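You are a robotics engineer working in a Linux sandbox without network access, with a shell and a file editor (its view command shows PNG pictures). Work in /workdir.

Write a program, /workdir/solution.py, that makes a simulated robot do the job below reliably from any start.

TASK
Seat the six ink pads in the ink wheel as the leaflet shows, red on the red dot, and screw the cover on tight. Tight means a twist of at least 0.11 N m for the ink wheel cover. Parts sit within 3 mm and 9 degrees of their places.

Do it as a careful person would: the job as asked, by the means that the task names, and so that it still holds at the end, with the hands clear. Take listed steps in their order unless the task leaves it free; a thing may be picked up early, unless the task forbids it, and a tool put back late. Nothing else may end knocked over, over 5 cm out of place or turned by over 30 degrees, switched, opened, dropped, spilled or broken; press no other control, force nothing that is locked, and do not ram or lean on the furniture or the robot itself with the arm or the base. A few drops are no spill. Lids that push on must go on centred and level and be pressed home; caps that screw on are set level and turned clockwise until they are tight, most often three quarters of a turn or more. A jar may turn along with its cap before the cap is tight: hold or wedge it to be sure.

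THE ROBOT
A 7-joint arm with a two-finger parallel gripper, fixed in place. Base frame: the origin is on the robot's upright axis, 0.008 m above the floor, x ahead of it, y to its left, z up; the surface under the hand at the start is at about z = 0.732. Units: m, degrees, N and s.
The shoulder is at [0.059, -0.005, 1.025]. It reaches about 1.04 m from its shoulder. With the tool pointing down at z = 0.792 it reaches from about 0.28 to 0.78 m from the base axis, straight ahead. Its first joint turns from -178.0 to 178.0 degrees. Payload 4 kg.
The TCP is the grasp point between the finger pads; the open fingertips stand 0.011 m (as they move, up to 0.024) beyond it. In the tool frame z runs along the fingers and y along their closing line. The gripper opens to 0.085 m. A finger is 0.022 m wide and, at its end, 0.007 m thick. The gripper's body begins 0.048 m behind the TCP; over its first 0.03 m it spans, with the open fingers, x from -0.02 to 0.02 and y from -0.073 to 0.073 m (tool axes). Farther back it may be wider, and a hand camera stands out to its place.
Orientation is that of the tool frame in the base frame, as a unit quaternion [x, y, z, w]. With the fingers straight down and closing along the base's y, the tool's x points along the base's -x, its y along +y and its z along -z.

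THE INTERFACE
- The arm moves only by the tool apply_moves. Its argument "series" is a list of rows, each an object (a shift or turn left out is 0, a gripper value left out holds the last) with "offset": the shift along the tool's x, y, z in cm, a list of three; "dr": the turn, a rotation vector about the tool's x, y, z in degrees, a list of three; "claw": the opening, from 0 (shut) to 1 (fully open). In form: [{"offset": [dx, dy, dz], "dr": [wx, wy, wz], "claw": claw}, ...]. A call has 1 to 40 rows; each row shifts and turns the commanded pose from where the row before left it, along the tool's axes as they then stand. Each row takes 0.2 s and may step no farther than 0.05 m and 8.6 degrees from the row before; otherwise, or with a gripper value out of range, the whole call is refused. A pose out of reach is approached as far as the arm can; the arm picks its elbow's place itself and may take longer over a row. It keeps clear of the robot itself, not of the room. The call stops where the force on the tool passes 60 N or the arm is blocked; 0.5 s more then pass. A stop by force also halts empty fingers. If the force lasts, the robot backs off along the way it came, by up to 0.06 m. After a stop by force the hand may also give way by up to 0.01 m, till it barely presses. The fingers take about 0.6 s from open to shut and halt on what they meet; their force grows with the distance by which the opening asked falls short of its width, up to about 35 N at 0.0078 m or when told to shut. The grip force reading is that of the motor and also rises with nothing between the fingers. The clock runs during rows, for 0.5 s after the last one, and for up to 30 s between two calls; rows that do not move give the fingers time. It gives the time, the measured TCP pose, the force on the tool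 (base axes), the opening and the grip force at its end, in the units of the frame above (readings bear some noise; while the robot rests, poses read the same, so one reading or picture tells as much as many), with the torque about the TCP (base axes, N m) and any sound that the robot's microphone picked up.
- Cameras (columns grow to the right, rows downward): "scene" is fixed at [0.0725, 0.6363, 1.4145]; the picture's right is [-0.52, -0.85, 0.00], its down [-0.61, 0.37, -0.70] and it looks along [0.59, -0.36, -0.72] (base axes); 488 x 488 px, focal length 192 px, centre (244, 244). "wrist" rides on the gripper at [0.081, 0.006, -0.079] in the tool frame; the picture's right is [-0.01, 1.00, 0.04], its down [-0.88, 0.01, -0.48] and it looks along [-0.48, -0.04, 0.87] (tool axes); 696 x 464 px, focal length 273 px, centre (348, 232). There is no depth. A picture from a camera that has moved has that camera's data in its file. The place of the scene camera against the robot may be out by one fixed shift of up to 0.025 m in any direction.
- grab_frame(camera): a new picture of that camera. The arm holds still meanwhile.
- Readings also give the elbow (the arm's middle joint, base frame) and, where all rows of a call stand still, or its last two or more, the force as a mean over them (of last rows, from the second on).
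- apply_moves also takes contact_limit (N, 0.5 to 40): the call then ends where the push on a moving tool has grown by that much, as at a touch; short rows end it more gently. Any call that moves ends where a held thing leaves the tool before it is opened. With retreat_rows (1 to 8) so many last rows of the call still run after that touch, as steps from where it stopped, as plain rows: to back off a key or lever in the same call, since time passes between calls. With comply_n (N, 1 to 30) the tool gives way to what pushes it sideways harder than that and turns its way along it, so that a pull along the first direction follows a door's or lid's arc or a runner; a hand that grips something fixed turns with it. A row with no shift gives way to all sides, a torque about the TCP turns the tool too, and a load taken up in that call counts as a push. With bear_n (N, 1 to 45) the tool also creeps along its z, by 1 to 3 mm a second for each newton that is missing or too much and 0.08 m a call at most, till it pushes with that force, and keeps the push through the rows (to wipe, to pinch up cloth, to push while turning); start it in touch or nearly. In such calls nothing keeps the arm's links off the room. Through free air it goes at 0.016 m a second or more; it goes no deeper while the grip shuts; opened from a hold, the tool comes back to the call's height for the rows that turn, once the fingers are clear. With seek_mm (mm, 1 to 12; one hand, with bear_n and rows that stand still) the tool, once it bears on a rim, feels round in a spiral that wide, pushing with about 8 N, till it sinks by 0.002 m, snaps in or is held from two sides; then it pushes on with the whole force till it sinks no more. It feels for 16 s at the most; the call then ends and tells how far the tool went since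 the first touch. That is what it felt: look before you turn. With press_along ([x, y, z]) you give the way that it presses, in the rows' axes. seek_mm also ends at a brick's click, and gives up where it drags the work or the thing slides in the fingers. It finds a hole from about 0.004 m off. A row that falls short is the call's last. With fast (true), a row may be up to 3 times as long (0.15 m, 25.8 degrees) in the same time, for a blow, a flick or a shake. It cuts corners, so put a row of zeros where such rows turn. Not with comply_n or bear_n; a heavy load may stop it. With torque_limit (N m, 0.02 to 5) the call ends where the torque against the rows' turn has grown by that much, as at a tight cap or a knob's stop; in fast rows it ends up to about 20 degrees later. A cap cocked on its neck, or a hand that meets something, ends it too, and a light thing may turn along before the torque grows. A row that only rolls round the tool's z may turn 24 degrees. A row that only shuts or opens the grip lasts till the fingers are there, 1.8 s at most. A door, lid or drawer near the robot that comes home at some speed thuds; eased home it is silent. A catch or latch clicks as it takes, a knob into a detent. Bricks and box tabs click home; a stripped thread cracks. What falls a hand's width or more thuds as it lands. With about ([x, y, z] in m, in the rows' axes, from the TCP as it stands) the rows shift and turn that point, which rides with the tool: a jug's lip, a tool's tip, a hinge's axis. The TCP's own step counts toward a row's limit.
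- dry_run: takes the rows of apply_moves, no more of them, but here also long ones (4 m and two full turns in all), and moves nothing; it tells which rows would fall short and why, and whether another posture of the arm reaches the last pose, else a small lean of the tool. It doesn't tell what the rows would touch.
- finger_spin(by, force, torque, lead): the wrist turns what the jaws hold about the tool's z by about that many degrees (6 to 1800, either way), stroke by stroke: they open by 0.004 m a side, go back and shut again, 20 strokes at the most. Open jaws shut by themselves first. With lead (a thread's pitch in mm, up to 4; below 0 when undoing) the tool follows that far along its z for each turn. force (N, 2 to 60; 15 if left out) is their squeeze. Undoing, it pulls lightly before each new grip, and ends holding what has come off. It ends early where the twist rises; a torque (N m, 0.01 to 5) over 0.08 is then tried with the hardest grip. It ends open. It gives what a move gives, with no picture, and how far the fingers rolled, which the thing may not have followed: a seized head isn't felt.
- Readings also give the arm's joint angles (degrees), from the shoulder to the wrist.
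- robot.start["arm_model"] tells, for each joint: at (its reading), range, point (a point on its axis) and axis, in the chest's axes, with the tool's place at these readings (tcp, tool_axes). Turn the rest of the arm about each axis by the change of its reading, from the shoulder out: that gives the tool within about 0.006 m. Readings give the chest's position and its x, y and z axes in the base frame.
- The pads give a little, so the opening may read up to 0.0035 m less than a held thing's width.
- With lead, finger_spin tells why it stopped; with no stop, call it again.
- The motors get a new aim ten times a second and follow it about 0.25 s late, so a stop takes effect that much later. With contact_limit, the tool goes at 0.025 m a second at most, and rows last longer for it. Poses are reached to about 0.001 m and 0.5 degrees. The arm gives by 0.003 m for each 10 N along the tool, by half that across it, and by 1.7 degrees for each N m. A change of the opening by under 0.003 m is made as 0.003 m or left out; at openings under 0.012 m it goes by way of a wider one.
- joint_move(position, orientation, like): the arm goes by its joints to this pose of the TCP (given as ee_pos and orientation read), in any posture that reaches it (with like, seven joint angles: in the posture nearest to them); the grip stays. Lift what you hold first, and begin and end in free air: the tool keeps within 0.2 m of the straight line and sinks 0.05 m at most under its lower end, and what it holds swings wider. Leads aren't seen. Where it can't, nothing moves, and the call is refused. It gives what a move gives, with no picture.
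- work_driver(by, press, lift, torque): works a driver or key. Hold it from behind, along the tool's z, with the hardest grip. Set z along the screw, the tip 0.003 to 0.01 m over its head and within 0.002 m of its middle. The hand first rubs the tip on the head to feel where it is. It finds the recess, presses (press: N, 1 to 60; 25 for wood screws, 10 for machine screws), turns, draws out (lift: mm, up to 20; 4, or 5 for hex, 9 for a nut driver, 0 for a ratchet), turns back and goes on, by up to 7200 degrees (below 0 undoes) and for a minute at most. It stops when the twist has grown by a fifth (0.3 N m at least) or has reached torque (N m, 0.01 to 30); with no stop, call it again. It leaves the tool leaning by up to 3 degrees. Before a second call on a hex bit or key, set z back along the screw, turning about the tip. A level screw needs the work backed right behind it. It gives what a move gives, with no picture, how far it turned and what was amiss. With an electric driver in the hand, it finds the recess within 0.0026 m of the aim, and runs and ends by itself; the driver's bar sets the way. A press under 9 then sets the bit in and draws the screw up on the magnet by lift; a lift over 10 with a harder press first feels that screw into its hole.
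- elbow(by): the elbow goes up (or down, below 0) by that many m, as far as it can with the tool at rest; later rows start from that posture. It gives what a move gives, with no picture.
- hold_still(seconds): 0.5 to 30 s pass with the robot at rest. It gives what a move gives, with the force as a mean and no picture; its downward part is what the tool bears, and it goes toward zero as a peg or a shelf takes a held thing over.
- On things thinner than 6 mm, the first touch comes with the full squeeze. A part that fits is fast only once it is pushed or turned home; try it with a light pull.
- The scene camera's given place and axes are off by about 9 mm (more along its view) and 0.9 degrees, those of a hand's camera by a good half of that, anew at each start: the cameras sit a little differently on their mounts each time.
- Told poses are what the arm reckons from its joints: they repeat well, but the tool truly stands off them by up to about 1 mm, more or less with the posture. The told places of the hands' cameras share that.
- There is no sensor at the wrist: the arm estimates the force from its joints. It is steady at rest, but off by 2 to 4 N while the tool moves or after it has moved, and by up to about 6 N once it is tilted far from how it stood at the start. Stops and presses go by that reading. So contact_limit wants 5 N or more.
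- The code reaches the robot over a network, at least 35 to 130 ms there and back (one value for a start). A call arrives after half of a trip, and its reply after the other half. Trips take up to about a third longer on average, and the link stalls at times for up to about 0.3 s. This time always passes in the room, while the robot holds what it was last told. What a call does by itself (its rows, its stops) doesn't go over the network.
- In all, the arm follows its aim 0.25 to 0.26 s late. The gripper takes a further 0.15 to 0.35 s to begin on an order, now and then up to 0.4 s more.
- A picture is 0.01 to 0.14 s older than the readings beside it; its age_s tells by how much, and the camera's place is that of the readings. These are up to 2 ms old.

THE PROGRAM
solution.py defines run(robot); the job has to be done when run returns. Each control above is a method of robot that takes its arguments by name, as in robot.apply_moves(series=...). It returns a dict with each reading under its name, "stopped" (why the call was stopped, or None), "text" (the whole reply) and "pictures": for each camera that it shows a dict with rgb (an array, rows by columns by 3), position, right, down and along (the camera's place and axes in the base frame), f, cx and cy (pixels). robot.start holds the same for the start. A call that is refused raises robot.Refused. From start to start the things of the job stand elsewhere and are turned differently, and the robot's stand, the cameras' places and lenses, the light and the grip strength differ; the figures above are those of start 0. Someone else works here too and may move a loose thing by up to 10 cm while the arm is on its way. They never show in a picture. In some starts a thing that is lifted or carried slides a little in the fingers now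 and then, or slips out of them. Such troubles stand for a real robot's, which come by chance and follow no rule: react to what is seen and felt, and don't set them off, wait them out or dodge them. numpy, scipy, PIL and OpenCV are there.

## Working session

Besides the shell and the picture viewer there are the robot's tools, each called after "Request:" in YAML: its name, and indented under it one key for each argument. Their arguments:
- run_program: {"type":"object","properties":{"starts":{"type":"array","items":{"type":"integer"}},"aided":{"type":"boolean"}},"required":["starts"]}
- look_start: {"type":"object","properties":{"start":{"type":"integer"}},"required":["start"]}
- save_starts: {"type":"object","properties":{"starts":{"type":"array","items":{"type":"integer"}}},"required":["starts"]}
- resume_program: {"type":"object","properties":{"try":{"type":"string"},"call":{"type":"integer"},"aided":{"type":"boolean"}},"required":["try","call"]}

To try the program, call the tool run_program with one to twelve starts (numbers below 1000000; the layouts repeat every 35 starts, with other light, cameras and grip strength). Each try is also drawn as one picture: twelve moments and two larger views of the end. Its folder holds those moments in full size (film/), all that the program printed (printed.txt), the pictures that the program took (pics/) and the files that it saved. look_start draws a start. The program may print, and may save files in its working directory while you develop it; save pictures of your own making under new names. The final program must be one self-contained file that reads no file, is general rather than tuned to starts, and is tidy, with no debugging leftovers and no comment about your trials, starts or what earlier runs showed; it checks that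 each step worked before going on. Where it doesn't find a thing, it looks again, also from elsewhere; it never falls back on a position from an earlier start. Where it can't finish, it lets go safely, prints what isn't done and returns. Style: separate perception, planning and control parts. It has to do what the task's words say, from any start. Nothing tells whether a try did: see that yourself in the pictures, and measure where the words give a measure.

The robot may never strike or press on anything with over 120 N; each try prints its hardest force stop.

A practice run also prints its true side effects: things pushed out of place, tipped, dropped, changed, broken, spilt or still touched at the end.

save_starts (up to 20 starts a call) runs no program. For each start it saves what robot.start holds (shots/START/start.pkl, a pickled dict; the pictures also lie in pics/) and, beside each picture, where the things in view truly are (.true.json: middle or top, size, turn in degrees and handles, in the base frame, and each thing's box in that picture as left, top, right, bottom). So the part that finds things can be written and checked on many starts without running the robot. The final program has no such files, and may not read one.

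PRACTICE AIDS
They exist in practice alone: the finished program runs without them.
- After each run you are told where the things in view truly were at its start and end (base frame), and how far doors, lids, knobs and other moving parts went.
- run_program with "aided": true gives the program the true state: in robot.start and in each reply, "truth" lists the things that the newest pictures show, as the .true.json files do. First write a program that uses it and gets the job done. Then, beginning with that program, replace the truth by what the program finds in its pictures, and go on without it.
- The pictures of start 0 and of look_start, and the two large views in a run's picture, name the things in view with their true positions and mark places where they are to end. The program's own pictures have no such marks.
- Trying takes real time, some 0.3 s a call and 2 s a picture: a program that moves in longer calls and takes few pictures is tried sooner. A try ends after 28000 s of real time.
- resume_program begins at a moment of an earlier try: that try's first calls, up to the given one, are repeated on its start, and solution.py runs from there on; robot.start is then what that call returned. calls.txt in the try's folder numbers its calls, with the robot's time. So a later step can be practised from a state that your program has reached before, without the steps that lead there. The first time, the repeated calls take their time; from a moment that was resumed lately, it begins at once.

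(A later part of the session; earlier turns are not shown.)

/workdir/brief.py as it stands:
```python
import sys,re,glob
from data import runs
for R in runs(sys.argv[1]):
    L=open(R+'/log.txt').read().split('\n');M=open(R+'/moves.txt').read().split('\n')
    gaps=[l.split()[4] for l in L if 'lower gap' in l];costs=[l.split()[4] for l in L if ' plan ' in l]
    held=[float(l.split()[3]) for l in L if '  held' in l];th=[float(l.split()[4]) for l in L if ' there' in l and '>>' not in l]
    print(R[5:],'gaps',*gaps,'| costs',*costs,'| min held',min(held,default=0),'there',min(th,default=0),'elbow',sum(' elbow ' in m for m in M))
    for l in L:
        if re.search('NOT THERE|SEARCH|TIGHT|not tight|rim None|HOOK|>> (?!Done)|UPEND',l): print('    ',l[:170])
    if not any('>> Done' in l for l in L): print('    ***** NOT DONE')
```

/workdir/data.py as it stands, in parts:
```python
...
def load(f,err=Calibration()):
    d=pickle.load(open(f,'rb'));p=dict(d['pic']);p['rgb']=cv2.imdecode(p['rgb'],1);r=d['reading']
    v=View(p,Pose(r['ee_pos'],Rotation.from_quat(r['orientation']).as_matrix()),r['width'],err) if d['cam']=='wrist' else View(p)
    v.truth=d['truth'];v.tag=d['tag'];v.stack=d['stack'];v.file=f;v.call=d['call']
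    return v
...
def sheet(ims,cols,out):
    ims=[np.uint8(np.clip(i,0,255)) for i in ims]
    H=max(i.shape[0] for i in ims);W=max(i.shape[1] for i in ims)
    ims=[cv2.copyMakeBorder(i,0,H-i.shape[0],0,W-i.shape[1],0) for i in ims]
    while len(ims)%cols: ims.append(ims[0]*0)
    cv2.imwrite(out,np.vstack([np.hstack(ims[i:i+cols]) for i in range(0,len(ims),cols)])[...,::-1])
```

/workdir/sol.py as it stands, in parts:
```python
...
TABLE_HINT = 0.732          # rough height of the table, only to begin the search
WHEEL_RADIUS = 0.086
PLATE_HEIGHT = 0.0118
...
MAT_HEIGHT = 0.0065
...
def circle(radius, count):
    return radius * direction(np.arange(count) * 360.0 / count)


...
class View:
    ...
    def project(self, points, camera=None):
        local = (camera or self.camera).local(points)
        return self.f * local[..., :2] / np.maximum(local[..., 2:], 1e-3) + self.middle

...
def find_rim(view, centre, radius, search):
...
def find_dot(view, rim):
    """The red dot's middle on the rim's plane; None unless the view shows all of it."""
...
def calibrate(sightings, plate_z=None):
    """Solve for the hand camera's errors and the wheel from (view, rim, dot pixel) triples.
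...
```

Request:
run_program:
  starts: [52,68,69,65,35,36,37,38,39,40,41,42]
  aided: false

```text
start 52: the program ran to its end; ended at 672 s after 324 calls; force stops 0; side effects: none; picture: runs/019_start52/film.png
truly, at the start (base frame, m): ink wheel base middle [0.37, -0.589, 0.776], turned 163.0 degrees; petal ink pad middle [0.133, -0.572, 0.76], turned -4.0 degrees; petal ink pad middle [0.122, -0.688, 0.761], turned -9.0 degrees; petal ink pad middle [0.288, -0.35, 0.756], turned -127.0 degrees; petal ink pad middle [0.216, -0.587, 0.763], turned 109.0 degrees; petal ink pad middle [0.219, -0.667, 0.763], turned -95.0 degrees; petal ink pad middle [0.369, -0.468, 0.763], turned 85.0 degrees; ink wheel cover middle [0.633, -0.591, 0.777], turned 117.0 degrees; letter t block middle [0.028, -0.481, 0.768], turned -172.0 degrees; letter o block middle [0.082, -0.481, 0.768], turned -177.0 degrees; heart block middle [0.028, -0.539, 0.768], turned 176.0 degrees; type holder middle [-0.151, -0.527, 0.77], turned 179.0 degrees; letter k block middle [0.081, -0.539, 0.768], turned 172.0 degrees; project board middle [-0.151, -0.571, 0.749], turned 179.0 degrees; letter y block middle [0.027, -0.596, 0.768], turned -175.0 degrees; letter e block middle [0.08, -0.597, 0.768], turned -179.0 degrees
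truly, at the end (base frame, m): ink wheel base middle [0.371, -0.59, 0.776], turned 163.0 degrees; petal ink pad middle [0.356, -0.64, 0.776], turned 164.0 degrees; petal ink pad middle [0.32, -0.602, 0.776], turned 102.0 degrees; petal ink pad middle [0.336, -0.552, 0.776], turned 43.0 degrees; petal ink pad middle [0.386, -0.54, 0.776], turned -17.0 degrees; petal ink pad middle [0.421, -0.579, 0.776], turned -77.0 degrees; petal ink pad middle [0.406, -0.629, 0.776], turned -137.0 degrees; ink wheel cover middle [0.371, -0.59, 0.791], turned -144.0 degrees; project board middle [0.409, -0.577, 0.749], turned 179.0 degrees; ink wheel leaflet middle [0.405, -0.86, 0.881], turned -179.0 degrees; letter e block middle [0.08, -0.597, 0.768], turned -179.0 degrees; letter k block middle [0.081, -0.539, 0.768], turned 172.0 degrees; letter o block middle [0.082, -0.481, 0.768], turned -177.0 degrees; thumb nut middle [0.041, -0.657, 0.759], turned -1.0 degrees; letter y block middle [0.027, -0.596, 0.768], turned -175.0 degrees; heart block middle [0.028, -0.539, 0.768], turned 176.0 degrees
Trying again to seat the blue pad: the blue pad is not where it was.
Done: clockwise from the red dot sit red, orange, yellow, green, purple, blue, and the cover is tight.

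start 68: the program ran to its end; ended at 651 s after 336 calls; force stops 0; side effects: none; picture: runs/019_start68/film.png
truly, at the start (base frame, m): ink wheel base middle [0.589, 0.192, 0.772], turned -105.0 degrees; petal ink pad middle [0.589, 0.053, 0.761], turned 112.0 degrees; petal ink pad middle [0.784, -0.056, 0.754], turned 29.0 degrees; petal ink pad middle [0.476, 0.039, 0.761], turned 101.0 degrees; petal ink pad middle [0.45, 0.132, 0.758], turned 54.0 degrees; petal ink pad middle [0.732, 0.076, 0.758], turned -2.0 degrees; petal ink pad middle [0.587, -0.033, 0.761], turned -102.0 degrees; ink wheel cover middle [0.563, 0.385, 0.773], turned 110.0 degrees; letter t block middle [0.511, -0.164, 0.767], turned -78.0 degrees; heart block middle [0.571, -0.161, 0.767], turned -90.0 degrees; letter o block middle [0.508, -0.11, 0.767], turned -83.0 degrees; letter k block middle [0.568, -0.107, 0.767], turned -94.0 degrees; letter y block middle [0.63, -0.158, 0.767], turned -81.0 degrees; letter e block middle [0.627, -0.104, 0.767], turned -85.0 degrees; thumb nut middle [0.691, -0.14, 0.757], turned 93.0 degrees; type holder middle [0.571, -0.344, 0.769], turned -87.0 degrees
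truly, at the end (base frame, m): ink wheel base middle [0.589, 0.192, 0.772], turned -105.0 degrees; petal ink pad middle [0.634, 0.18, 0.772], turned -105.0 degrees; petal ink pad middle [0.601, 0.147, 0.772], turned -165.0 degrees; petal ink pad middle [0.556, 0.16, 0.772], turned 134.0 degrees; petal ink pad middle [0.545, 0.205, 0.772], turned 75.0 degrees; petal ink pad middle [0.578, 0.237, 0.772], turned 15.0 degrees; petal ink pad middle [0.622, 0.224, 0.772], turned -46.0 degrees; ink wheel cover middle [0.589, 0.192, 0.785], turned 173.0 degrees; project board middle [0.585, 0.217, 0.748], turned -87.0 degrees; ink wheel leaflet middle [0.879, 0.195, 0.872], turned -87.0 degrees; letter k block middle [0.568, -0.107, 0.767], turned -94.0 degrees; letter e block middle [0.627, -0.104, 0.767], turned -85.0 degrees; letter o block middle [0.508, -0.11, 0.767], turned -83.0 degrees; heart block middle [0.571, -0.161, 0.767], turned -90.0 degrees; letter y block middle [0.63, -0.158, 0.767], turned -81.0 degrees; letter t block middle [0.511, -0.164, 0.767], turned -78.0 degrees
Trying again to seat the blue pad: the blue pad is not where it was.
Done: clockwise from the red dot sit red, orange, yellow, blue, green, purple, and the cover is tight.

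start 69: the program ran to its end; ended at 547 s after 279 calls; force stops 0; side effects: none; picture: runs/019_start69/film.png
truly, at the start (base frame, m): ink wheel base middle [0.616, 0.348, 0.762], turned -84.0 degrees; petal ink pad middle [0.619, 0.091, 0.749], turned -164.0 degrees; petal ink pad middle [0.735, 0.249, 0.75], turned -116.0 degrees; petal ink pad middle [0.385, 0.126, 0.744], turned -116.0 degrees; petal ink pad middle [0.731, 0.088, 0.748], turned 27.0 degrees; petal ink pad middle [0.632, 0.137, 0.75], turned -157.0 degrees; petal ink pad middle [0.45, 0.38, 0.744], turned -144.0 degrees; ink wheel cover middle [0.651, 0.573, 0.763], turned 46.0 degrees
truly, at the end (base frame, m): ink wheel base middle [0.617, 0.348, 0.762], turned -84.0 degrees; petal ink pad middle [0.663, 0.353, 0.762], turned -83.0 degrees; petal ink pad middle [0.644, 0.311, 0.762], turned -144.0 degrees; petal ink pad middle [0.598, 0.306, 0.762], turned 156.0 degrees; petal ink pad middle [0.57, 0.343, 0.762], turned 96.0 degrees; petal ink pad middle [0.589, 0.387, 0.762], turned 35.0 degrees; petal ink pad middle [0.636, 0.391, 0.762], turned -24.0 degrees; ink wheel cover middle [0.617, 0.348, 0.775], turned 177.0 degrees; project board middle [0.629, 0.354, 0.738], turned -89.0 degrees; ink wheel leaflet middle [0.904, 0.365, 0.861], turned -93.0 degrees; letter k block middle [0.594, 0.032, 0.756], turned -97.0 degrees; letter o block middle [0.538, 0.032, 0.756], turned -86.0 degrees; letter e block middle [0.65, 0.033, 0.756], turned -88.0 degrees; heart block middle [0.594, -0.019, 0.756], turned -93.0 degrees; letter t block middle [0.538, -0.019, 0.756], turned -81.0 degrees; letter y block middle [0.65, -0.019, 0.756], turned -84.0 degrees
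Done: clockwise from the red dot sit red, orange, yellow, green, purple, blue, and the cover is tight.

start 65: the program ran to its end; ended at 644 s after 331 calls; force stops 0; side effects: none; picture: runs/019_start65/film.png
truly, at the start (base frame, m): ink wheel base middle [0.587, 0.183, 0.773], turned -91.0 degrees; petal ink pad middle [0.583, 0.034, 0.762], turned 155.0 degrees; petal ink pad middle [0.479, 0.169, 0.762], turned -179.0 degrees; petal ink pad middle [0.478, -0.116, 0.762], turned 146.0 degrees; petal ink pad middle [0.724, 0.098, 0.76], turned -103.0 degrees; petal ink pad middle [0.652, 0.007, 0.762], turned -135.0 degrees; petal ink pad middle [0.729, -0.02, 0.758], turned -13.0 degrees; ink wheel cover middle [0.578, 0.368, 0.774], turned 86.0 degrees; letter o block middle [0.494, -0.141, 0.768], turned -86.0 degrees; letter t block middle [0.494, -0.195, 0.768], turned -81.0 degrees; letter k block middle [0.553, -0.141, 0.768], turned -97.0 degrees; heart block middle [0.553, -0.195, 0.768], turned -93.0 degrees; letter e block middle [0.613, -0.142, 0.768], turned -88.0 degrees; letter y block middle [0.612, -0.196, 0.768], turned -84.0 degrees; thumb nut middle [0.674, -0.181, 0.758], turned 90.0 degrees; type holder middle [0.542, -0.378, 0.769], turned -90.0 degrees
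truly, at the end (base frame, m): ink wheel base middle [0.587, 0.182, 0.773], turned -91.0 degrees; petal ink pad middle [0.634, 0.182, 0.773], turned -90.0 degrees; petal ink pad middle [0.61, 0.141, 0.773], turned -151.0 degrees; petal ink pad middle [0.562, 0.142, 0.773], turned 149.0 degrees; petal ink pad middle [0.539, 0.183, 0.773], turned 89.0 degrees; petal ink pad middle [0.564, 0.224, 0.773], turned 29.0 degrees; petal ink pad middle [0.61, 0.223, 0.773], turned -31.0 degrees; ink wheel cover middle [0.587, 0.182, 0.787], turned -72.0 degrees; project board middle [0.59, 0.182, 0.749], turned -90.0 degrees; ink wheel leaflet middle [0.884, 0.128, 0.875], turned -94.0 degrees; letter k block middle [0.553, -0.141, 0.768], turned -97.0 degrees; letter o block middle [0.494, -0.141, 0.768], turned -86.0 degrees; letter e block middle [0.613, -0.142, 0.768], turned -88.0 degrees; heart block middle [0.553, -0.195, 0.768], turned -93.0 degrees; letter t block middle [0.494, -0.195, 0.768], turned -81.0 degrees; letter y block middle [0.612, -0.196, 0.768], turned -84.0 degrees
Trying again to set the cover on: stopped in row 6: the held thing left the tool; the commanded pose is now the measured one.
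Done: clockwise from the red dot sit red, orange, yellow, purple, blue, green, and the cover is tight.

start 35: the program ran to its end; ended at 705 s after 354 calls; force stops 0; side effects: none; picture: runs/019_start35/film.png
truly, at the start (base frame, m): ink wheel base middle [0.625, 0.204, 0.761], turned -95.0 degrees; petal ink pad middle [0.701, 0.07, 0.749], turned -165.0 degrees; petal ink pad middle [0.757, -0.052, 0.742], turned -68.0 degrees; petal ink pad middle [0.507, 0.257, 0.749], turned -43.0 degrees; petal ink pad middle [0.448, 0.086, 0.742], turned -82.0 degrees; petal ink pad middle [0.587, 0.047, 0.749], turned -55.0 degrees; petal ink pad middle [0.6, -0.01, 0.749], turned 82.0 degrees; ink wheel cover middle [0.621, 0.403, 0.763], turned 91.0 degrees; project board middle [0.619, 0.239, 0.735], turned -95.0 degrees
truly, at the end (base frame, m): ink wheel base middle [0.625, 0.204, 0.761], turned -95.0 degrees; petal ink pad middle [0.676, 0.2, 0.761], turned -95.0 degrees; petal ink pad middle [0.646, 0.157, 0.761], turned -156.0 degrees; petal ink pad middle [0.596, 0.163, 0.761], turned 144.0 degrees; petal ink pad middle [0.575, 0.209, 0.761], turned 85.0 degrees; petal ink pad middle [0.604, 0.251, 0.761], turned 25.0 degrees; petal ink pad middle [0.655, 0.247, 0.761], turned -35.0 degrees; ink wheel cover middle [0.625, 0.204, 0.776], turned 157.0 degrees; project board middle [0.62, 0.239, 0.735], turned -95.0 degrees; ink wheel leaflet middle [0.899, 0.213, 0.874], turned -91.0 degrees; letter e block middle [0.612, -0.094, 0.754], turned -93.0 degrees; letter k block middle [0.555, -0.088, 0.754], turned -102.0 degrees; letter o block middle [0.498, -0.083, 0.754], turned -91.0 degrees; thumb nut middle [0.668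, -0.137, 0.744], turned 85.0 degrees; letter y block middle [0.607, -0.146, 0.754], turned -89.0 degrees; heart block middle [0.55, -0.141, 0.754], turned -98.0 degrees
Trying again to seat the orange pad: stopped in row 6: the held thing left the tool; the commanded pose is now the measured one.
Trying again to seat the purple pad: stopped in row 8: the held thing left the tool; the commanded pose is now the measured one.
Done: clockwise from the red dot sit red, orange, yellow, blue, green, purple, and the cover is tight.

start 36: the program ran to its end; ended at 604 s after 314 calls; force stops 0; side effects: none; picture: runs/019_start36/film.png
truly, at the start (base frame, m): ink wheel base middle [0.645, 0.222, 0.769], turned -109.0 degrees; petal ink pad middle [0.637, 0.046, 0.757], turned 49.0 degrees; petal ink pad middle [0.624, -0.02, 0.757], turned -75.0 degrees; petal ink pad middle [0.503, 0.077, 0.754], turned -128.0 degrees; petal ink pad middle [0.476, 0.248, 0.751], turned -40.0 degrees; petal ink pad middle [0.805, -0.081, 0.751], turned 100.0 degrees; petal ink pad middle [0.674, -0.04, 0.757], turned -67.0 degrees; ink wheel cover middle [0.679, 0.412, 0.771], turned 87.0 degrees
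truly, at the end (base frame, m): ink wheel base middle [0.645, 0.222, 0.769], turned -109.0 degrees; petal ink pad middle [0.693, 0.205, 0.769], turned -109.0 degrees; petal ink pad middle [0.655, 0.172, 0.769], turned -170.0 degrees; petal ink pad middle [0.607, 0.188, 0.769], turned 130.0 degrees; petal ink pad middle [0.599, 0.238, 0.769], turned 70.0 degrees; petal ink pad middle [0.636, 0.272, 0.769], turned 10.0 degrees; petal ink pad middle [0.684, 0.255, 0.769], turned -50.0 degrees; ink wheel cover middle [0.645, 0.222, 0.784], turned 100.0 degrees; project board middle [0.649, 0.214, 0.744], turned -93.0 degrees; ink wheel leaflet middle [0.9, 0.189, 0.872], turned -92.0 degrees; letter k block middle [0.599, -0.115, 0.763], turned -100.0 degrees; letter e block middle [0.656, -0.118, 0.763], turned -91.0 degrees; letter o block middle [0.542, -0.113, 0.763], turned -89.0 degrees; heart block middle [0.597, -0.168, 0.763], turned -96.0 degrees; letter y block middle [0.654, -0.17, 0.763], turned -87.0 degrees; thumb nut middle [0.714, -0.159, 0.753], turned 87.0 degrees
Trying again to seat the orange pad: the orange pad is not where it was.
Done: clockwise from the red dot sit red, orange, yellow, blue, green, purple, and the cover is tight.

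start 37: the program ran to its end; ended at 175 s after 122 calls; force stops 0; side effects: none; picture: runs/019_start37/film.png
truly, at the start (base frame, m): ink wheel base middle [0.658, 0.098, 0.766], turned -90.0 degrees; petal ink pad middle [0.619, -0.188, 0.752], turned -175.0 degrees; petal ink pad middle [0.804, -0.224, 0.748], turned 166.0 degrees; petal ink pad middle [0.471, 0.108, 0.748], turned -78.0 degrees; petal ink pad middle [0.424, -0.067, 0.748], turned 103.0 degrees; petal ink pad middle [0.668, -0.146, 0.755], turned 3.0 degrees; petal ink pad middle [0.602, -0.031, 0.755], turned 153.0 degrees; ink wheel cover middle [0.685, 0.332, 0.767], turned 131.0 degrees; project board middle [0.656, 0.097, 0.742], turned -97.0 degrees; ink wheel leaflet middle [0.919, 0.104, 0.867], turned -102.0 degrees; letter o block middle [0.528, -0.225, 0.761], turned -93.0 degrees
truly, at the end (base frame, m): ink wheel base middle [0.658, 0.098, 0.766], turned -90.0 degrees; petal ink pad middle [0.619, -0.188, 0.752], turned -175.0 degrees; petal ink pad middle [0.804, -0.224, 0.748], turned 166.0 degrees; petal ink pad middle [0.471, 0.108, 0.748], turned -78.0 degrees; petal ink pad middle [0.424, -0.067, 0.748], turned 103.0 degrees; petal ink pad middle [0.668, -0.146, 0.755], turned 3.0 degrees; petal ink pad middle [0.602, -0.031, 0.755], turned 153.0 degrees; ink wheel cover middle [0.685, 0.332, 0.767], turned 131.0 degrees; project board middle [0.656, 0.097, 0.742], turned -97.0 degrees; letter k block middle [0.584, -0.232, 0.761], turned -104.0 degrees; letter e block middle [0.64, -0.238, 0.761], turned -95.0 degrees; letter o block middle [0.528, -0.225, 0.761], turned -93.0 degrees; ink wheel leaflet middle [0.919, 0.104, 0.867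], turned -102.0 degrees; heart block middle [0.578, -0.283, 0.761], turned -100.0 degrees; letter y block middle [0.634, -0.29, 0.761], turned -91.0 degrees; thumb nut middle [0.694, -0.282, 0.751], turned 83.0 degrees
Trying again to find the wheel and its parts: the views of the wheel disagree.
Trying again to find the wheel and its parts: the views of the wheel disagree.
Trying again to find the wheel and its parts: the views of the wheel disagree.
Trying again to find the wheel and its parts: the views of the wheel disagree.
Trying again to find the wheel and its parts: the views of the wheel disagree.
Stopped: could not find the wheel and its parts. Not done: seating the red pad, seating the orange pad, seating the yellow pad, seating the green pad, seating the blue pad, seating the purple pad, screwing the cover on tight.

start 38: the program ran to its end; ended at 464 s after 245 calls; force stops 0; side effects: none; picture: runs/019_start38/film.png
truly, at the start (base frame, m): ink wheel base middle [0.594, 0.22, 0.764], turned -83.0 degrees; petal ink pad middle [0.602, -0.029, 0.751], turned -26.0 degrees; petal ink pad middle [0.65, 0.003, 0.751], turned 43.0 degrees; petal ink pad middle [0.524, -0.019, 0.751], turned -86.0 degrees; petal ink pad middle [0.696, -0.093, 0.751], turned -77.0 degrees; petal ink pad middle [0.449, 0.12, 0.744], turned -133.0 degrees; petal ink pad middle [0.599, 0.045, 0.751], turned 101.0 degrees; ink wheel cover middle [0.607, 0.412, 0.765], turned -156.0 degrees; project board middle [0.61, 0.213, 0.737], turned -92.0 degrees
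truly, at the end (base frame, m): ink wheel base middle [0.594, 0.22, 0.764], turned -83.0 degrees; petal ink pad middle [0.647, 0.226, 0.764], turned -84.0 degrees; petal ink pad middle [0.625, 0.178, 0.764], turned -144.0 degrees; petal ink pad middle [0.515, 0.002, 0.753], turned 146.0 degrees; petal ink pad middle [0.696, -0.093, 0.751], turned -77.0 degrees; petal ink pad middle [0.449, 0.12, 0.744], turned -133.0 degrees; petal ink pad middle [0.599, 0.045, 0.751], turned 101.0 degrees; ink wheel cover middle [0.607, 0.412, 0.765], turned -156.0 degrees; letter o block middle [0.516, -0.118, 0.756], turned -87.0 degrees; letter t block middle [0.514, -0.171, 0.756], turned -82.0 degrees; letter k block middle [0.573, -0.119, 0.756], turned -98.0 degrees; heart block middle [0.572, -0.172, 0.756], turned -94.0 degrees; letter e block middle [0.631, -0.12, 0.756], turned -89.0 degrees; letter y block middle [0.63, -0.173, 0.756], turned -85.0 degrees; project board middle [0.61, 0.213, 0.737], turned -92.0 degrees; thumb nut middle [0.691, -0.16, 0.746], turned 89.0 degrees
Trying again to seat the yellow pad: stopped in row 16: the held thing left the tool; the commanded pose is now the measured one.
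Stopped: the yellow pad is nowhere to be seen. Not done: seating the orange pad, seating the yellow pad, seating the green pad, seating the blue pad, seating the purple pad, screwing the cover on tight.

start 39: the program ran to its end; ended at 549 s after 280 calls; force stops 0; side effects: none; picture: runs/019_start39/film.png
truly, at the start (base frame, m): ink wheel base middle [0.622, 0.266, 0.769], turned -96.0 degrees; petal ink pad middle [0.734, 0.021, 0.758], turned -132.0 degrees; petal ink pad middle [0.615, 0.001, 0.758], turned 16.0 degrees; petal ink pad middle [0.436, 0.205, 0.751], turned -27.0 degrees; petal ink pad middle [0.624, 0.065, 0.758], turned 93.0 degrees; petal ink pad middle [0.571, 0.001, 0.758], turned -42.0 degrees; petal ink pad middle [0.684, -0.024, 0.754], turned 36.0 degrees; ink wheel cover middle [0.646, 0.45, 0.771], turned -8.0 degrees; project board middle [0.627, 0.253, 0.745], turned -88.0 degrees
truly, at the end (base frame, m): ink wheel base middle [0.621, 0.266, 0.769], turned -96.0 degrees; petal ink pad middle [0.668, 0.261, 0.769], turned -97.0 degrees; petal ink pad middle [0.64, 0.223, 0.769], turned -156.0 degrees; petal ink pad middle [0.593, 0.228, 0.769], turned 143.0 degrees; petal ink pad middle [0.574, 0.271, 0.769], turned 84.0 degrees; petal ink pad middle [0.602, 0.31, 0.769], turned 24.0 degrees; petal ink pad middle [0.649, 0.304, 0.769], turned -35.0 degrees; ink wheel cover middle [0.621, 0.266, 0.783], turned 114.0 degrees; project board middle [0.627, 0.254, 0.745], turned -88.0 degrees; ink wheel leaflet middle [0.905, 0.205, 0.881], turned -88.0 degrees; letter k block middle [0.609, -0.095, 0.764], turned -94.0 degrees; letter e block middle [0.665, -0.092, 0.764], turned -85.0 degrees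; letter o block middle [0.552, -0.097, 0.764], turned -83.0 degrees
Done: clockwise from the red dot sit red, orange, yellow, purple, blue, green, and the cover is tight.

start 40: the program ran to its end; ended at 735 s after 415 calls; force stops 0; side effects: none; picture: runs/019_start40/film.png
truly, at the start (base frame, m): ink wheel base middle [0.69, 0.174, 0.771], turned -74.0 degrees; petal ink pad middle [0.675, -0.044, 0.759], turned 157.0 degrees; petal ink pad middle [0.695, 0.028, 0.759], turned -36.0 degrees; petal ink pad middle [0.513, 0.22, 0.753], turned -107.0 degrees; petal ink pad middle [0.51, -0.015, 0.753], turned -45.0 degrees; petal ink pad middle [0.757, -0.002, 0.759], turned 63.0 degrees; petal ink pad middle [0.696, -0.08, 0.759], turned 33.0 degrees; ink wheel cover middle [0.648, 0.426, 0.772], turned 97.0 degrees; project board middle [0.672, 0.193, 0.746], turned -86.0 degrees; letter o block middle [0.597, -0.128, 0.765], turned -83.0 degrees
truly, at the end (base frame, m): ink wheel base middle [0.69, 0.175, 0.771], turned -74.0 degrees; petal ink pad middle [0.736, 0.187, 0.771], turned -75.0 degrees; petal ink pad middle [0.724, 0.141, 0.771], turned -135.0 degrees; petal ink pad middle [0.679, 0.128, 0.771], turned 166.0 degrees; petal ink pad middle [0.644, 0.161, 0.771], turned 106.0 degrees; petal ink pad middle [0.656, 0.208, 0.771], turned 46.0 degrees; petal ink pad middle [0.702, 0.221, 0.771], turned -13.0 degrees; ink wheel cover middle [0.69, 0.175, 0.784], turned 89.0 degrees; project board middle [0.673, 0.193, 0.746], turned -86.0 degrees; ink wheel leaflet middle [0.958, 0.163, 0.87], turned -83.0 degrees; letter k block middle [0.655, -0.126, 0.765], turned -94.0 degrees; letter e block middle [0.713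, -0.123, 0.765], turned -85.0 degrees; letter o block middle [0.597, -0.128, 0.765], turned -83.0 degrees; heart block middle [0.658, -0.179, 0.765], turned -90.0 degrees; letter y block middle [0.716, -0.176, 0.765], turned -81.0 degrees; letter t block middle [0.6, -0.181, 0.765], turned -78.0 degrees
Trying again to seat the blue pad: the blue pad is not where it was.
Done: clockwise from the red dot sit red, orange, yellow, blue, purple, green, and the cover is tight.

start 41: the program ran to its end; ended at 734 s after 374 calls; force stops 0; side effects: none; picture: runs/019_start41/film.png
truly, at the start (base frame, m): ink wheel base middle [0.618, 0.304, 0.769], turned -70.0 degrees; petal ink pad middle [0.618, 0.094, 0.757], turned 31.0 degrees; petal ink pad middle [0.72, 0.155, 0.757], turned 131.0 degrees; petal ink pad middle [0.426, 0.248, 0.75], turned 10.0 degrees; petal ink pad middle [0.492, 0.058, 0.755], turned 63.0 degrees; petal ink pad middle [0.737, 0.02, 0.757], turned -120.0 degrees; petal ink pad middle [0.608, 0.052, 0.757], turned 7.0 degrees; ink wheel cover middle [0.62, 0.494, 0.77], turned 104.0 degrees; letter t block middle [0.549, -0.054, 0.763], turned -74.0 degrees; heart block middle [0.608, -0.048, 0.763], turned -86.0 degrees; type holder middle [0.619, -0.231, 0.765], turned -83.0 degrees; letter o block middle [0.542, 0.0, 0.763], turned -79.0 degrees; letter k block middle [0.602, 0.007, 0.763], turned -90.0 degrees; letter y block middle [0.667, -0.041, 0.763], turned -77.0 degrees; project board middle [0.664, -0.226, 0.744], turned -83.0 degrees; letter e block middle [0.661, 0.014, 0.763], turned -81.0 degrees
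truly, at the end (base frame, m): ink wheel base middle [0.619, 0.304, 0.769], turned -70.0 degrees; petal ink pad middle [0.663, 0.32, 0.769], turned -70.0 degrees; petal ink pad middle [0.655, 0.274, 0.769], turned -131.0 degrees; petal ink pad middle [0.61, 0.258, 0.769], turned 170.0 degrees; petal ink pad middle [0.574, 0.288, 0.769], turned 109.0 degrees; petal ink pad middle [0.583, 0.335, 0.769], turned 50.0 degrees; petal ink pad middle [0.627, 0.35, 0.769], turned -10.0 degrees; ink wheel cover middle [0.619, 0.304, 0.782], turned 86.0 degrees; project board middle [0.6, 0.33, 0.744], turned -83.0 degrees; ink wheel leaflet middle [0.872, 0.362, 0.874], turned -84.0 degrees; letter e block middle [0.661, 0.014, 0.763], turned -81.0 degrees; letter k block middle [0.602, 0.007, 0.763], turned -90.0 degrees; letter o block middle [0.542, 0.0, 0.763], turned -79.0 degrees; letter y block middle [0.667, -0.041, 0.763], turned -77.0 degrees; heart block middle [0.608, -0.048, 0.763], turned -86.0 degrees; letter t block middle [0.549, -0.054, 0.763], turned -74.0 degrees
Trying again to seat the yellow pad: stopped in row 8: the held thing left the tool; the commanded pose is now the measured one.
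Trying again to seat the purple pad: the wheel was not seen in its place.
Done: clockwise from the red dot sit red, orange, yellow, blue, green, purple, and the cover is tight.

start 42: the program ran to its end; ended at 641 s after 320 calls; force stops 0; side effects: none; picture: runs/019_start42/film.png
truly, at the start (base frame, m): ink wheel base middle [0.689, -0.037, 0.774], turned -83.0 degrees; petal ink pad middle [0.743, -0.193, 0.762], turned -34.0 degrees; petal ink pad middle [0.683, -0.231, 0.762], turned 144.0 degrees; petal ink pad middle [0.563, -0.221, 0.762], turned 126.0 degrees; petal ink pad middle [0.501, -0.044, 0.755], turned -51.0 degrees; petal ink pad middle [0.699, -0.273, 0.762], turned -120.0 degrees; petal ink pad middle [0.649, -0.177, 0.762], turned -19.0 degrees; ink wheel cover middle [0.676, 0.185, 0.775], turned -122.0 degrees; letter o block middle [0.594, -0.35, 0.767], turned -82.0 degrees; letter t block middle [0.598, -0.404, 0.767], turned -77.0 degrees; letter k block middle [0.653, -0.345, 0.767], turned -93.0 degrees; heart block middle [0.657, -0.4, 0.767], turned -89.0 degrees; letter e block middle [0.713, -0.341, 0.767], turned -84.0 degrees; letter y block middle [0.717, -0.395, 0.767], turned -80.0 degrees; type holder middle [0.661, -0.585, 0.769], turned -86.0 degrees; thumb nut middle [0.778, -0.376, 0.757], turned 94.0 degrees
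truly, at the end (base frame, m): ink wheel base middle [0.69, -0.037, 0.774], turned -83.0 degrees; petal ink pad middle [0.74, -0.031, 0.774], turned -84.0 degrees; petal ink pad middle [0.72, -0.077, 0.774], turned -143.0 degrees; petal ink pad middle [0.67, -0.084, 0.774], turned 157.0 degrees; petal ink pad middle [0.639, -0.044, 0.774], turned 97.0 degrees; petal ink pad middle [0.659, 0.003, 0.774], turned 37.0 degrees; petal ink pad middle [0.71, 0.01, 0.774], turned -23.0 degrees; ink wheel cover middle [0.69, -0.037, 0.789], turned 100.0 degrees; project board middle [0.665, -0.013, 0.748], turned -87.0 degrees; ink wheel leaflet middle [0.957, -0.04, 0.879], turned -91.0 degrees; letter e block middle [0.713, -0.341, 0.767], turned -84.0 degrees; letter k block middle [0.653, -0.345, 0.767], turned -93.0 degrees; letter o block middle [0.594, -0.35, 0.767], turned -82.0 degrees; thumb nut middle [0.778, -0.376, 0.757], turned 94.0 degrees; letter y block middle [0.717, -0.395, 0.767], turned -80.0 degrees; heart block middle [0.657, -0.4, 0.767], turned -89.0 degrees
Done: clockwise from the red dot sit red, orange, yellow, blue, green, purple, and the cover is tight.
```

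```bash
cd /workdir && python3 brief.py '019*'; cat vs.py; tail -12 runs/019_start38/log.txt; grep -n "left the tool" runs/019_start38/moves.txt | cut -c1-300
```

```text
019_start35 gaps -0.0 0.2 0.9 0.2 -0.3 0.3 0.2 | costs 0.0 1.0 1.0 0.0 0.2 0.0 0.1 0.3 0.0 | min held 0.71 there 0.62 elbow 3
     81 v29 >> Trying again to seat the orange pad: stopped in row 6: the held thing left the tool; the commanded pose is now the measured one.
     199 v65 >> Trying again to seat the purple pad: stopped in row 8: the held thing left the tool; the commanded pose is now the measured one.
     335 v102 HOOK pull_tight Traceback (most recent call last):
     343 v102 HOOK pull_tight Traceback (most recent call last):
019_start36 gaps 0.9 0.5 0.6 1.4 1.4 0.1 0.9 | costs 0.0 0.0 0.0 0.2 0.0 0.5 0.0 0.5 | min held 0.68 there 0.67 elbow 1
     75 v28  NOT THERE orange 0.00 [-0.  0.  0. -0. -0.  0.]
     75 v28 >> Trying again to seat the orange pad: the orange pad is not where it was.
     272 v79 HOOK pull_tight Traceback (most recent call last):
     287 v79 HOOK pull_tight Traceback (most recent call last):
     295 v79 HOOK pull_tight Traceback (most recent call last):
     303 v79 HOOK pull_tight Traceback (most recent call last):
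019_start37 gaps | costs | min held 0 there 0 elbow 5
     24 v11 >> Trying again to find the wheel and its parts: the views of the wheel disagree.
     48 v23 >> Trying again to find the wheel and its parts: the views of the wheel disagree.
     72 v35 >> Trying again to find the wheel and its parts: the views of the wheel disagree.
     96 v47 >> Trying again to find the wheel and its parts: the views of the wheel disagree.
     120 v59 >> Trying again to find the wheel and its parts: the views of the wheel disagree.
     120 v59 >> Stopped: could not find the wheel and its parts. Not done: seating the red pad, seating the orange pad, seating the yellow pad, seating the green pad, seating 
    ***** NOT DONE
019_start38 gaps 0.5 0.1 | costs 0.0 0.0 0.0 | min held 0.77 there 0.87 elbow 4
     105 v36 >> Trying again to seat the yellow pad: stopped in row 16: the held thing left the tool; the commanded pose is now the measured one.
     175 v67 SEARCH yellow
     242 v98 >> Stopped: the yellow pad is nowhere to be seen. Not done: seating the orange pad, seating the yellow pad, seating the green pad, seating the blue pad, seating t
    ***** NOT DONE
019_start39 gaps 0.3 -0.3 -0.1 0.2 0.4 1.9 1.1 | costs 0.0 1.8 0.1 0.0 0.0 0.1 0.5 | min held 0.78 there 0.69 elbow 2
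     241 v72 HOOK pull_tight Traceback (most recent call last):
     261 v72 HOOK pull_tight Traceback (most recent call last):
     269 v72 HOOK pull_tight Traceback (most recent call last):
019_start40 gaps -0.1 0.0 0.1 0.6 0.8 1.2 0.1 | costs 1.9 0.0 0.0 0.1 0.1 0.0 0.1 0.2 | min held 0.64 there 0.72 elbow 0
     120 v42  NOT THERE blue 0.00 [-0. -0. -0.  0. -0.  0.]
     120 v42 >> Trying again to seat the blue pad: the blue pad is not where it was.
     159 v59 SEARCH blue
     309 v103 HOOK pull_tight Traceback (most recent call last):
     332 v103 HOOK pull_tight Traceback (most recent call last):
     347 v103 HOOK pull_tight Traceback (most recent call last):
     362 v103 HOOK pull_tight Traceback (most recent call last):
     381 v103 HOOK pull_tight Traceback (most recent call last):
     389 v103 HOOK pull_tight Traceback (most recent call last):
     404 v103 HOOK pull_tight Traceback (most recent call last):
019_start41 gaps -0.5 0.3 0.2 0.4 -0.0 0.6 0.4 0.3 | costs 0.0 0.0 0.0 0.0 0.5 1.9 0.1 0.1 0.5 | min held 0.7 there 0.63 elbow 1
     102 v36 >> Trying again to seat the yellow pad: stopped in row 8: the held thing left the tool; the commanded pose is now the measured one.
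     198 v66  rim None
     211 v67 >> Trying again to seat the purple pad: the wheel was not seen in its place.
     304 v87 HOOK pull_tight Traceback (most recent call last):
     323 v87 HOOK pull_tight Traceback (most recent call last):
     333 v87 HOOK pull_tight Traceback (most recent call last):
     348 v87 HOOK pull_tight Traceback (most recent call last):
     363 v87 HOOK pull_tight Traceback (most recent call last):
019_start42 gaps 0.8 0.0 0.2 1.0 1.6 0.5 1.2 | costs 0.2 0.2 0.0 0.0 0.0 0.0 0.0 | min held 0.68 there 0.68 elbow 0
     277 v86 HOOK pull_tight Traceback (most recent call last):
     301 v86 HOOK pull_tight Traceback (most recent call last):
     309 v86 HOOK pull_tight Traceback (most recent call last):
019_start52 gaps 1.8 1.0 0.3 1.1 0.6 -0.4 1.8 | costs 1.3 0.2 0.5 0.0 0.0 1.3 0.2 1.2 | min held 0.61 there 0.65 elbow 1
     166 v56  NOT THERE blue 0.08 [ 0.1  1.3 -0.  -0.   0.   3. ]
     166 v56 >> Trying again to seat the blue pad: the blue pad is not where it was.
     303 v89 HOOK pull_tight Traceback (most recent call last):
     313 v89 HOOK pull_tight Traceback (most recent call last):
019_start65 gaps 0.3 0.5 0.8 1.1 0.0 2.2 0.8 | costs 0.0 2.9 4.5 1.5 0.0 1.6 0.0 0.0 | min held 0.71 there 0.73 elbow 3
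     206 v68 >> Trying again to set the cover on: stopped in row 6: the held thing left the tool; the commanded pose is now the measured one.
     289 v81 HOOK pull_tight Traceback (most recent call last):
     304 v81 HOOK pull_tight Traceback (most recent call last):
     312 v81 HOOK pull_tight Traceback (most recent call last):
     320 v81 HOOK pull_tight Traceback (most recent call last):
019_start68 gaps -0.1 1.0 0.7 0.1 2.1 1.0 0.2 | costs 0.1 1.3 0.0 0.2 0.0 1.5 0.1 0.0 | min held 0.69 there 0.58 elbow 4
     122 v42  NOT THERE blue 0.00 [-0.  0. -0. -0. -0.  0.]
     122 v42 >> Trying again to seat the blue pad: the blue pad is not where it was.
     149 v53 SEARCH blue
     293 v94 HOOK pull_tight Traceback (most recent call last):
     317 v94 HOOK pull_tight Traceback (most recent call last):
     325 v94 HOOK pull_tight Traceback (most recent call last):
019_start69 gaps -0.2 0.2 0.6 2.7 0.7 0.6 0.4 | costs 0.0 0.2 0.0 0.0 0.0 0.1 1.2 | min held 0.58 there 0.66 elbow 1
     236 v72 HOOK pull_tight Traceback (most recent call last):
     260 v72 HOOK pull_tight Traceback (most recent call last):
     268 v72 HOOK pull_tight Traceback (most recent call last):
import sys
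from data import *
ims=[]
for a in sys.argv[1:]:
    R,ks=a.split(':')
    for k in ks.split(','):
        v=load(f'runs/{R}/v{int(k):03d}.pkl');im=cv2.resize(v.raw,None,fx=.62,fy=.62,interpolation=cv2.INTER_AREA);cv2.putText(im,k,(5,18),0,.6,(255,0,255),2);ims.append(im)
sheet(ims,3,'t.png')
83 v30  rim (array([0.6, 0.1]), 0.2)
86 v30  lower gap 0.1 [ 0.3  0.4 -0.1 -0.1 -0.   0.2] [-0.3, -0.6, 0.8]
89 v31  rim (array([ 0.4, -0.2]), 0.0)
89 v31  there orange 0.91 [-0.5  0.1  0.   0.   0.  -0.8]
96 v34  there yellow 0.95 [ 0.2 -0.   0.  -0.  -0.  -0.4]
96 v34 locate yellow [529.  -17.9   0. ] tilt 0 
96 v34  plan yellow 0.0 head -165 pitch 0 cost 0.0 roll 21->-117
100 v35  there yellow 0.91 [-0.5 -0.4  0.   0.   0.  -0.6]
103 v36   held 0.90 [ 0.5 -0.4  0.   0.  -0.3  0.6] w 30.8
105 v36 >> Trying again to seat the yellow pad: stopped in row 16: the held thing left the tool; the commanded pose is now the measured one.
175 v67 SEARCH yellow
242 v98 >> Stopped: the yellow pad is nowhere to be seen. Not done: seating the orange pad, seating the yellow pad, seating the green pad, seating the blue pad, seating the purple pad, screwing the cover on tight.
105:105 apply_ {'series': 18} t 187.3 [0.5673, 0.1581, 0.8294] F [-0.4, 1.7, 0.3] Tz 0.09 w 0.0 q [33, 44, 27, 87, -23, 55, -91] stopped in row 16: the held thing left the tool; the commanded pose is now the measured on STOPPED order<follow<glide<go<travel<carry<put_on_wheel<seat_pad<attempt<fill_wh
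```

```bash
cd /workdir && grep PIC runs/019_start37/moves.txt | cut -c1-90 | head -26; cat > t.py <<'EOF'
from data import *
import sol
R='runs/019_start37'
V=[load(f) for f in sorted(glob.glob(R+'/v*.pkl'))[:12]]
z=TABLE_HINT + MAT_HEIGHT + PLATE_HEIGHT + 0.006
c=np.array([.658,.098,z])
S=[];ims=[]
for v in V[3:12]:
    rim=find_rim(v,c,WHEEL_RADIUS,.022);dot=rim and find_dot(v,rim)
    print(v.file,rim and (rim.centre,rim.radius,len(rim.pixels)),dot)
    im=v.raw.copy()
    if rim:
        for p in rim.pixels: cv2.circle(im,tuple(np.rint(p).astype(int)),1,(0,255,0),-1)
    if dot is not None:
        S.append((v,rim,v.project(dot)));cv2.circle(im,tuple(np.rint(v.project(dot)).astype(int)),2,(0,0,255),-1)
    ims.append(im)
print(calibrate(S))
sheet(ims,3,'t.png')
EOF
python3 t.py
```

```text
2 PIC 0 look_at_room<seek_wheel<measure_wheel<g<survey<attempt<persist
3 PIC 1 look<seek_wheel<measure_wheel<g<survey<attempt<persist
5 PIC 2 look<seek_wheel<measure_wheel<g<survey<attempt<persist
7 PIC 3 look<look_from<sight_wheel<measure_wheel<g<survey<attempt<persist
9 PIC 4 look<look_from<sight_wheel<measure_wheel<g<survey<attempt<persist
11 PIC 5 look<look_from<sight_wheel<measure_wheel<g<survey<attempt<persist
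13 PIC 6 look<look_from<sight_wheel<measure_wheel<g<survey<attempt<persist
16 PIC 7 look<look_from<sight_wheel<measure_wheel<g<survey<attempt<persist
18 PIC 8 look<look_from<sight_wheel<measure_wheel<g<survey<attempt<persist
20 PIC 9 look<look_from<sight_wheel<measure_wheel<g<survey<attempt<persist
22 PIC 10 look<look_from<sight_wheel<measure_wheel<g<survey<attempt<persist
24 PIC 11 look<look_from<sight_wheel<measure_wheel<g<survey<attempt<persist
26 PIC 12 look_at_room<seek_wheel<measure_wheel<g<survey<attempt<persist
27 PIC 13 look<seek_wheel<measure_wheel<g<survey<attempt<persist
29 PIC 14 look<seek_wheel<measure_wheel<g<survey<attempt<persist
31 PIC 15 look<look_from<sight_wheel<measure_wheel<g<survey<attempt<persist
33 PIC 16 look<look_from<sight_wheel<measure_wheel<g<survey<attempt<persist
35 PIC 17 look<look_from<sight_wheel<measure_wheel<g<survey<attempt<persist
37 PIC 18 look<look_from<sight_wheel<measure_wheel<g<survey<attempt<persist
40 PIC 19 look<look_from<sight_wheel<measure_wheel<g<survey<attempt<persist
42 PIC 20 look<look_from<sight_wheel<measure_wheel<g<survey<attempt<persist
44 PIC 21 look<look_from<sight_wheel<measure_wheel<g<survey<attempt<persist
46 PIC 22 look<look_from<sight_wheel<measure_wheel<g<survey<attempt<persist
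48 PIC 23 look<look_from<sight_wheel<measure_wheel<g<survey<attempt<persist
50 PIC 24 look_at_room<seek_wheel<measure_wheel<g<survey<attempt<persist
51 PIC 25 look<seek_wheel<measure_wheel<g<survey<attempt<persist
runs/019_start37/v003.pkl (array([0.653, 0.098, 0.756]), np.float64(0.08026014348645191), 127) [0.705 0.098 0.756]
runs/019_start37/v004.pkl (array([0.656, 0.107, 0.756]), np.float64(0.08122676846013065), 180) [0.708 0.106 0.756]
runs/019_start37/v005.pkl (array([0.667, 0.103, 0.756]), np.float64(0.08138719108858372), 134) [0.719 0.103 0.756]
runs/019_start37/v006.pkl (array([0.661, 0.095, 0.756]), np.float64(0.08056251386119354), 113) [0.713 0.095 0.756]
runs/019_start37/v007.pkl (array([0.663, 0.095, 0.756]), np.float64(0.08153084084412582), 155) [0.716 0.096 0.756]
runs/019_start37/v008.pkl (array([0.662, 0.099, 0.756]), np.float64(0.08068902229346428), 169) [0.713 0.099 0.756]
runs/019_start37/v009.pkl (array([0.659, 0.101, 0.756]), np.float64(0.08043095508969716), 180) [0.711 0.1   0.756]
runs/019_start37/v010.pkl (array([0.655, 0.102, 0.756]), np.float64(0.08186480439006304), 168) [0.708 0.101 0.756]
runs/019_start37/v011.pkl (array([0.655, 0.098, 0.756]), np.float64(0.08055563058502815), 162) [0.707 0.097 0.756]
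(Calibration(mount_error=(np.float64(-0.5352058209001014), np.float64(-2.866707416375802), np.float64(5.372269016247732), np.float64(-0.9784153362374785), np.float64(1.061135895464984), np.float64(-0.043253765692560876)), gains=(np.float64(1.0), np.float64(1.1628787878787878), np.float64(1.2394067796610169))), Wheel(centre=array([0.658, 0.099, 0.756]), yaw=np.float64(0.34270549516275656), scale=np.float64(0.9121666406299073)), np.float64(1.9389234692653003))
```

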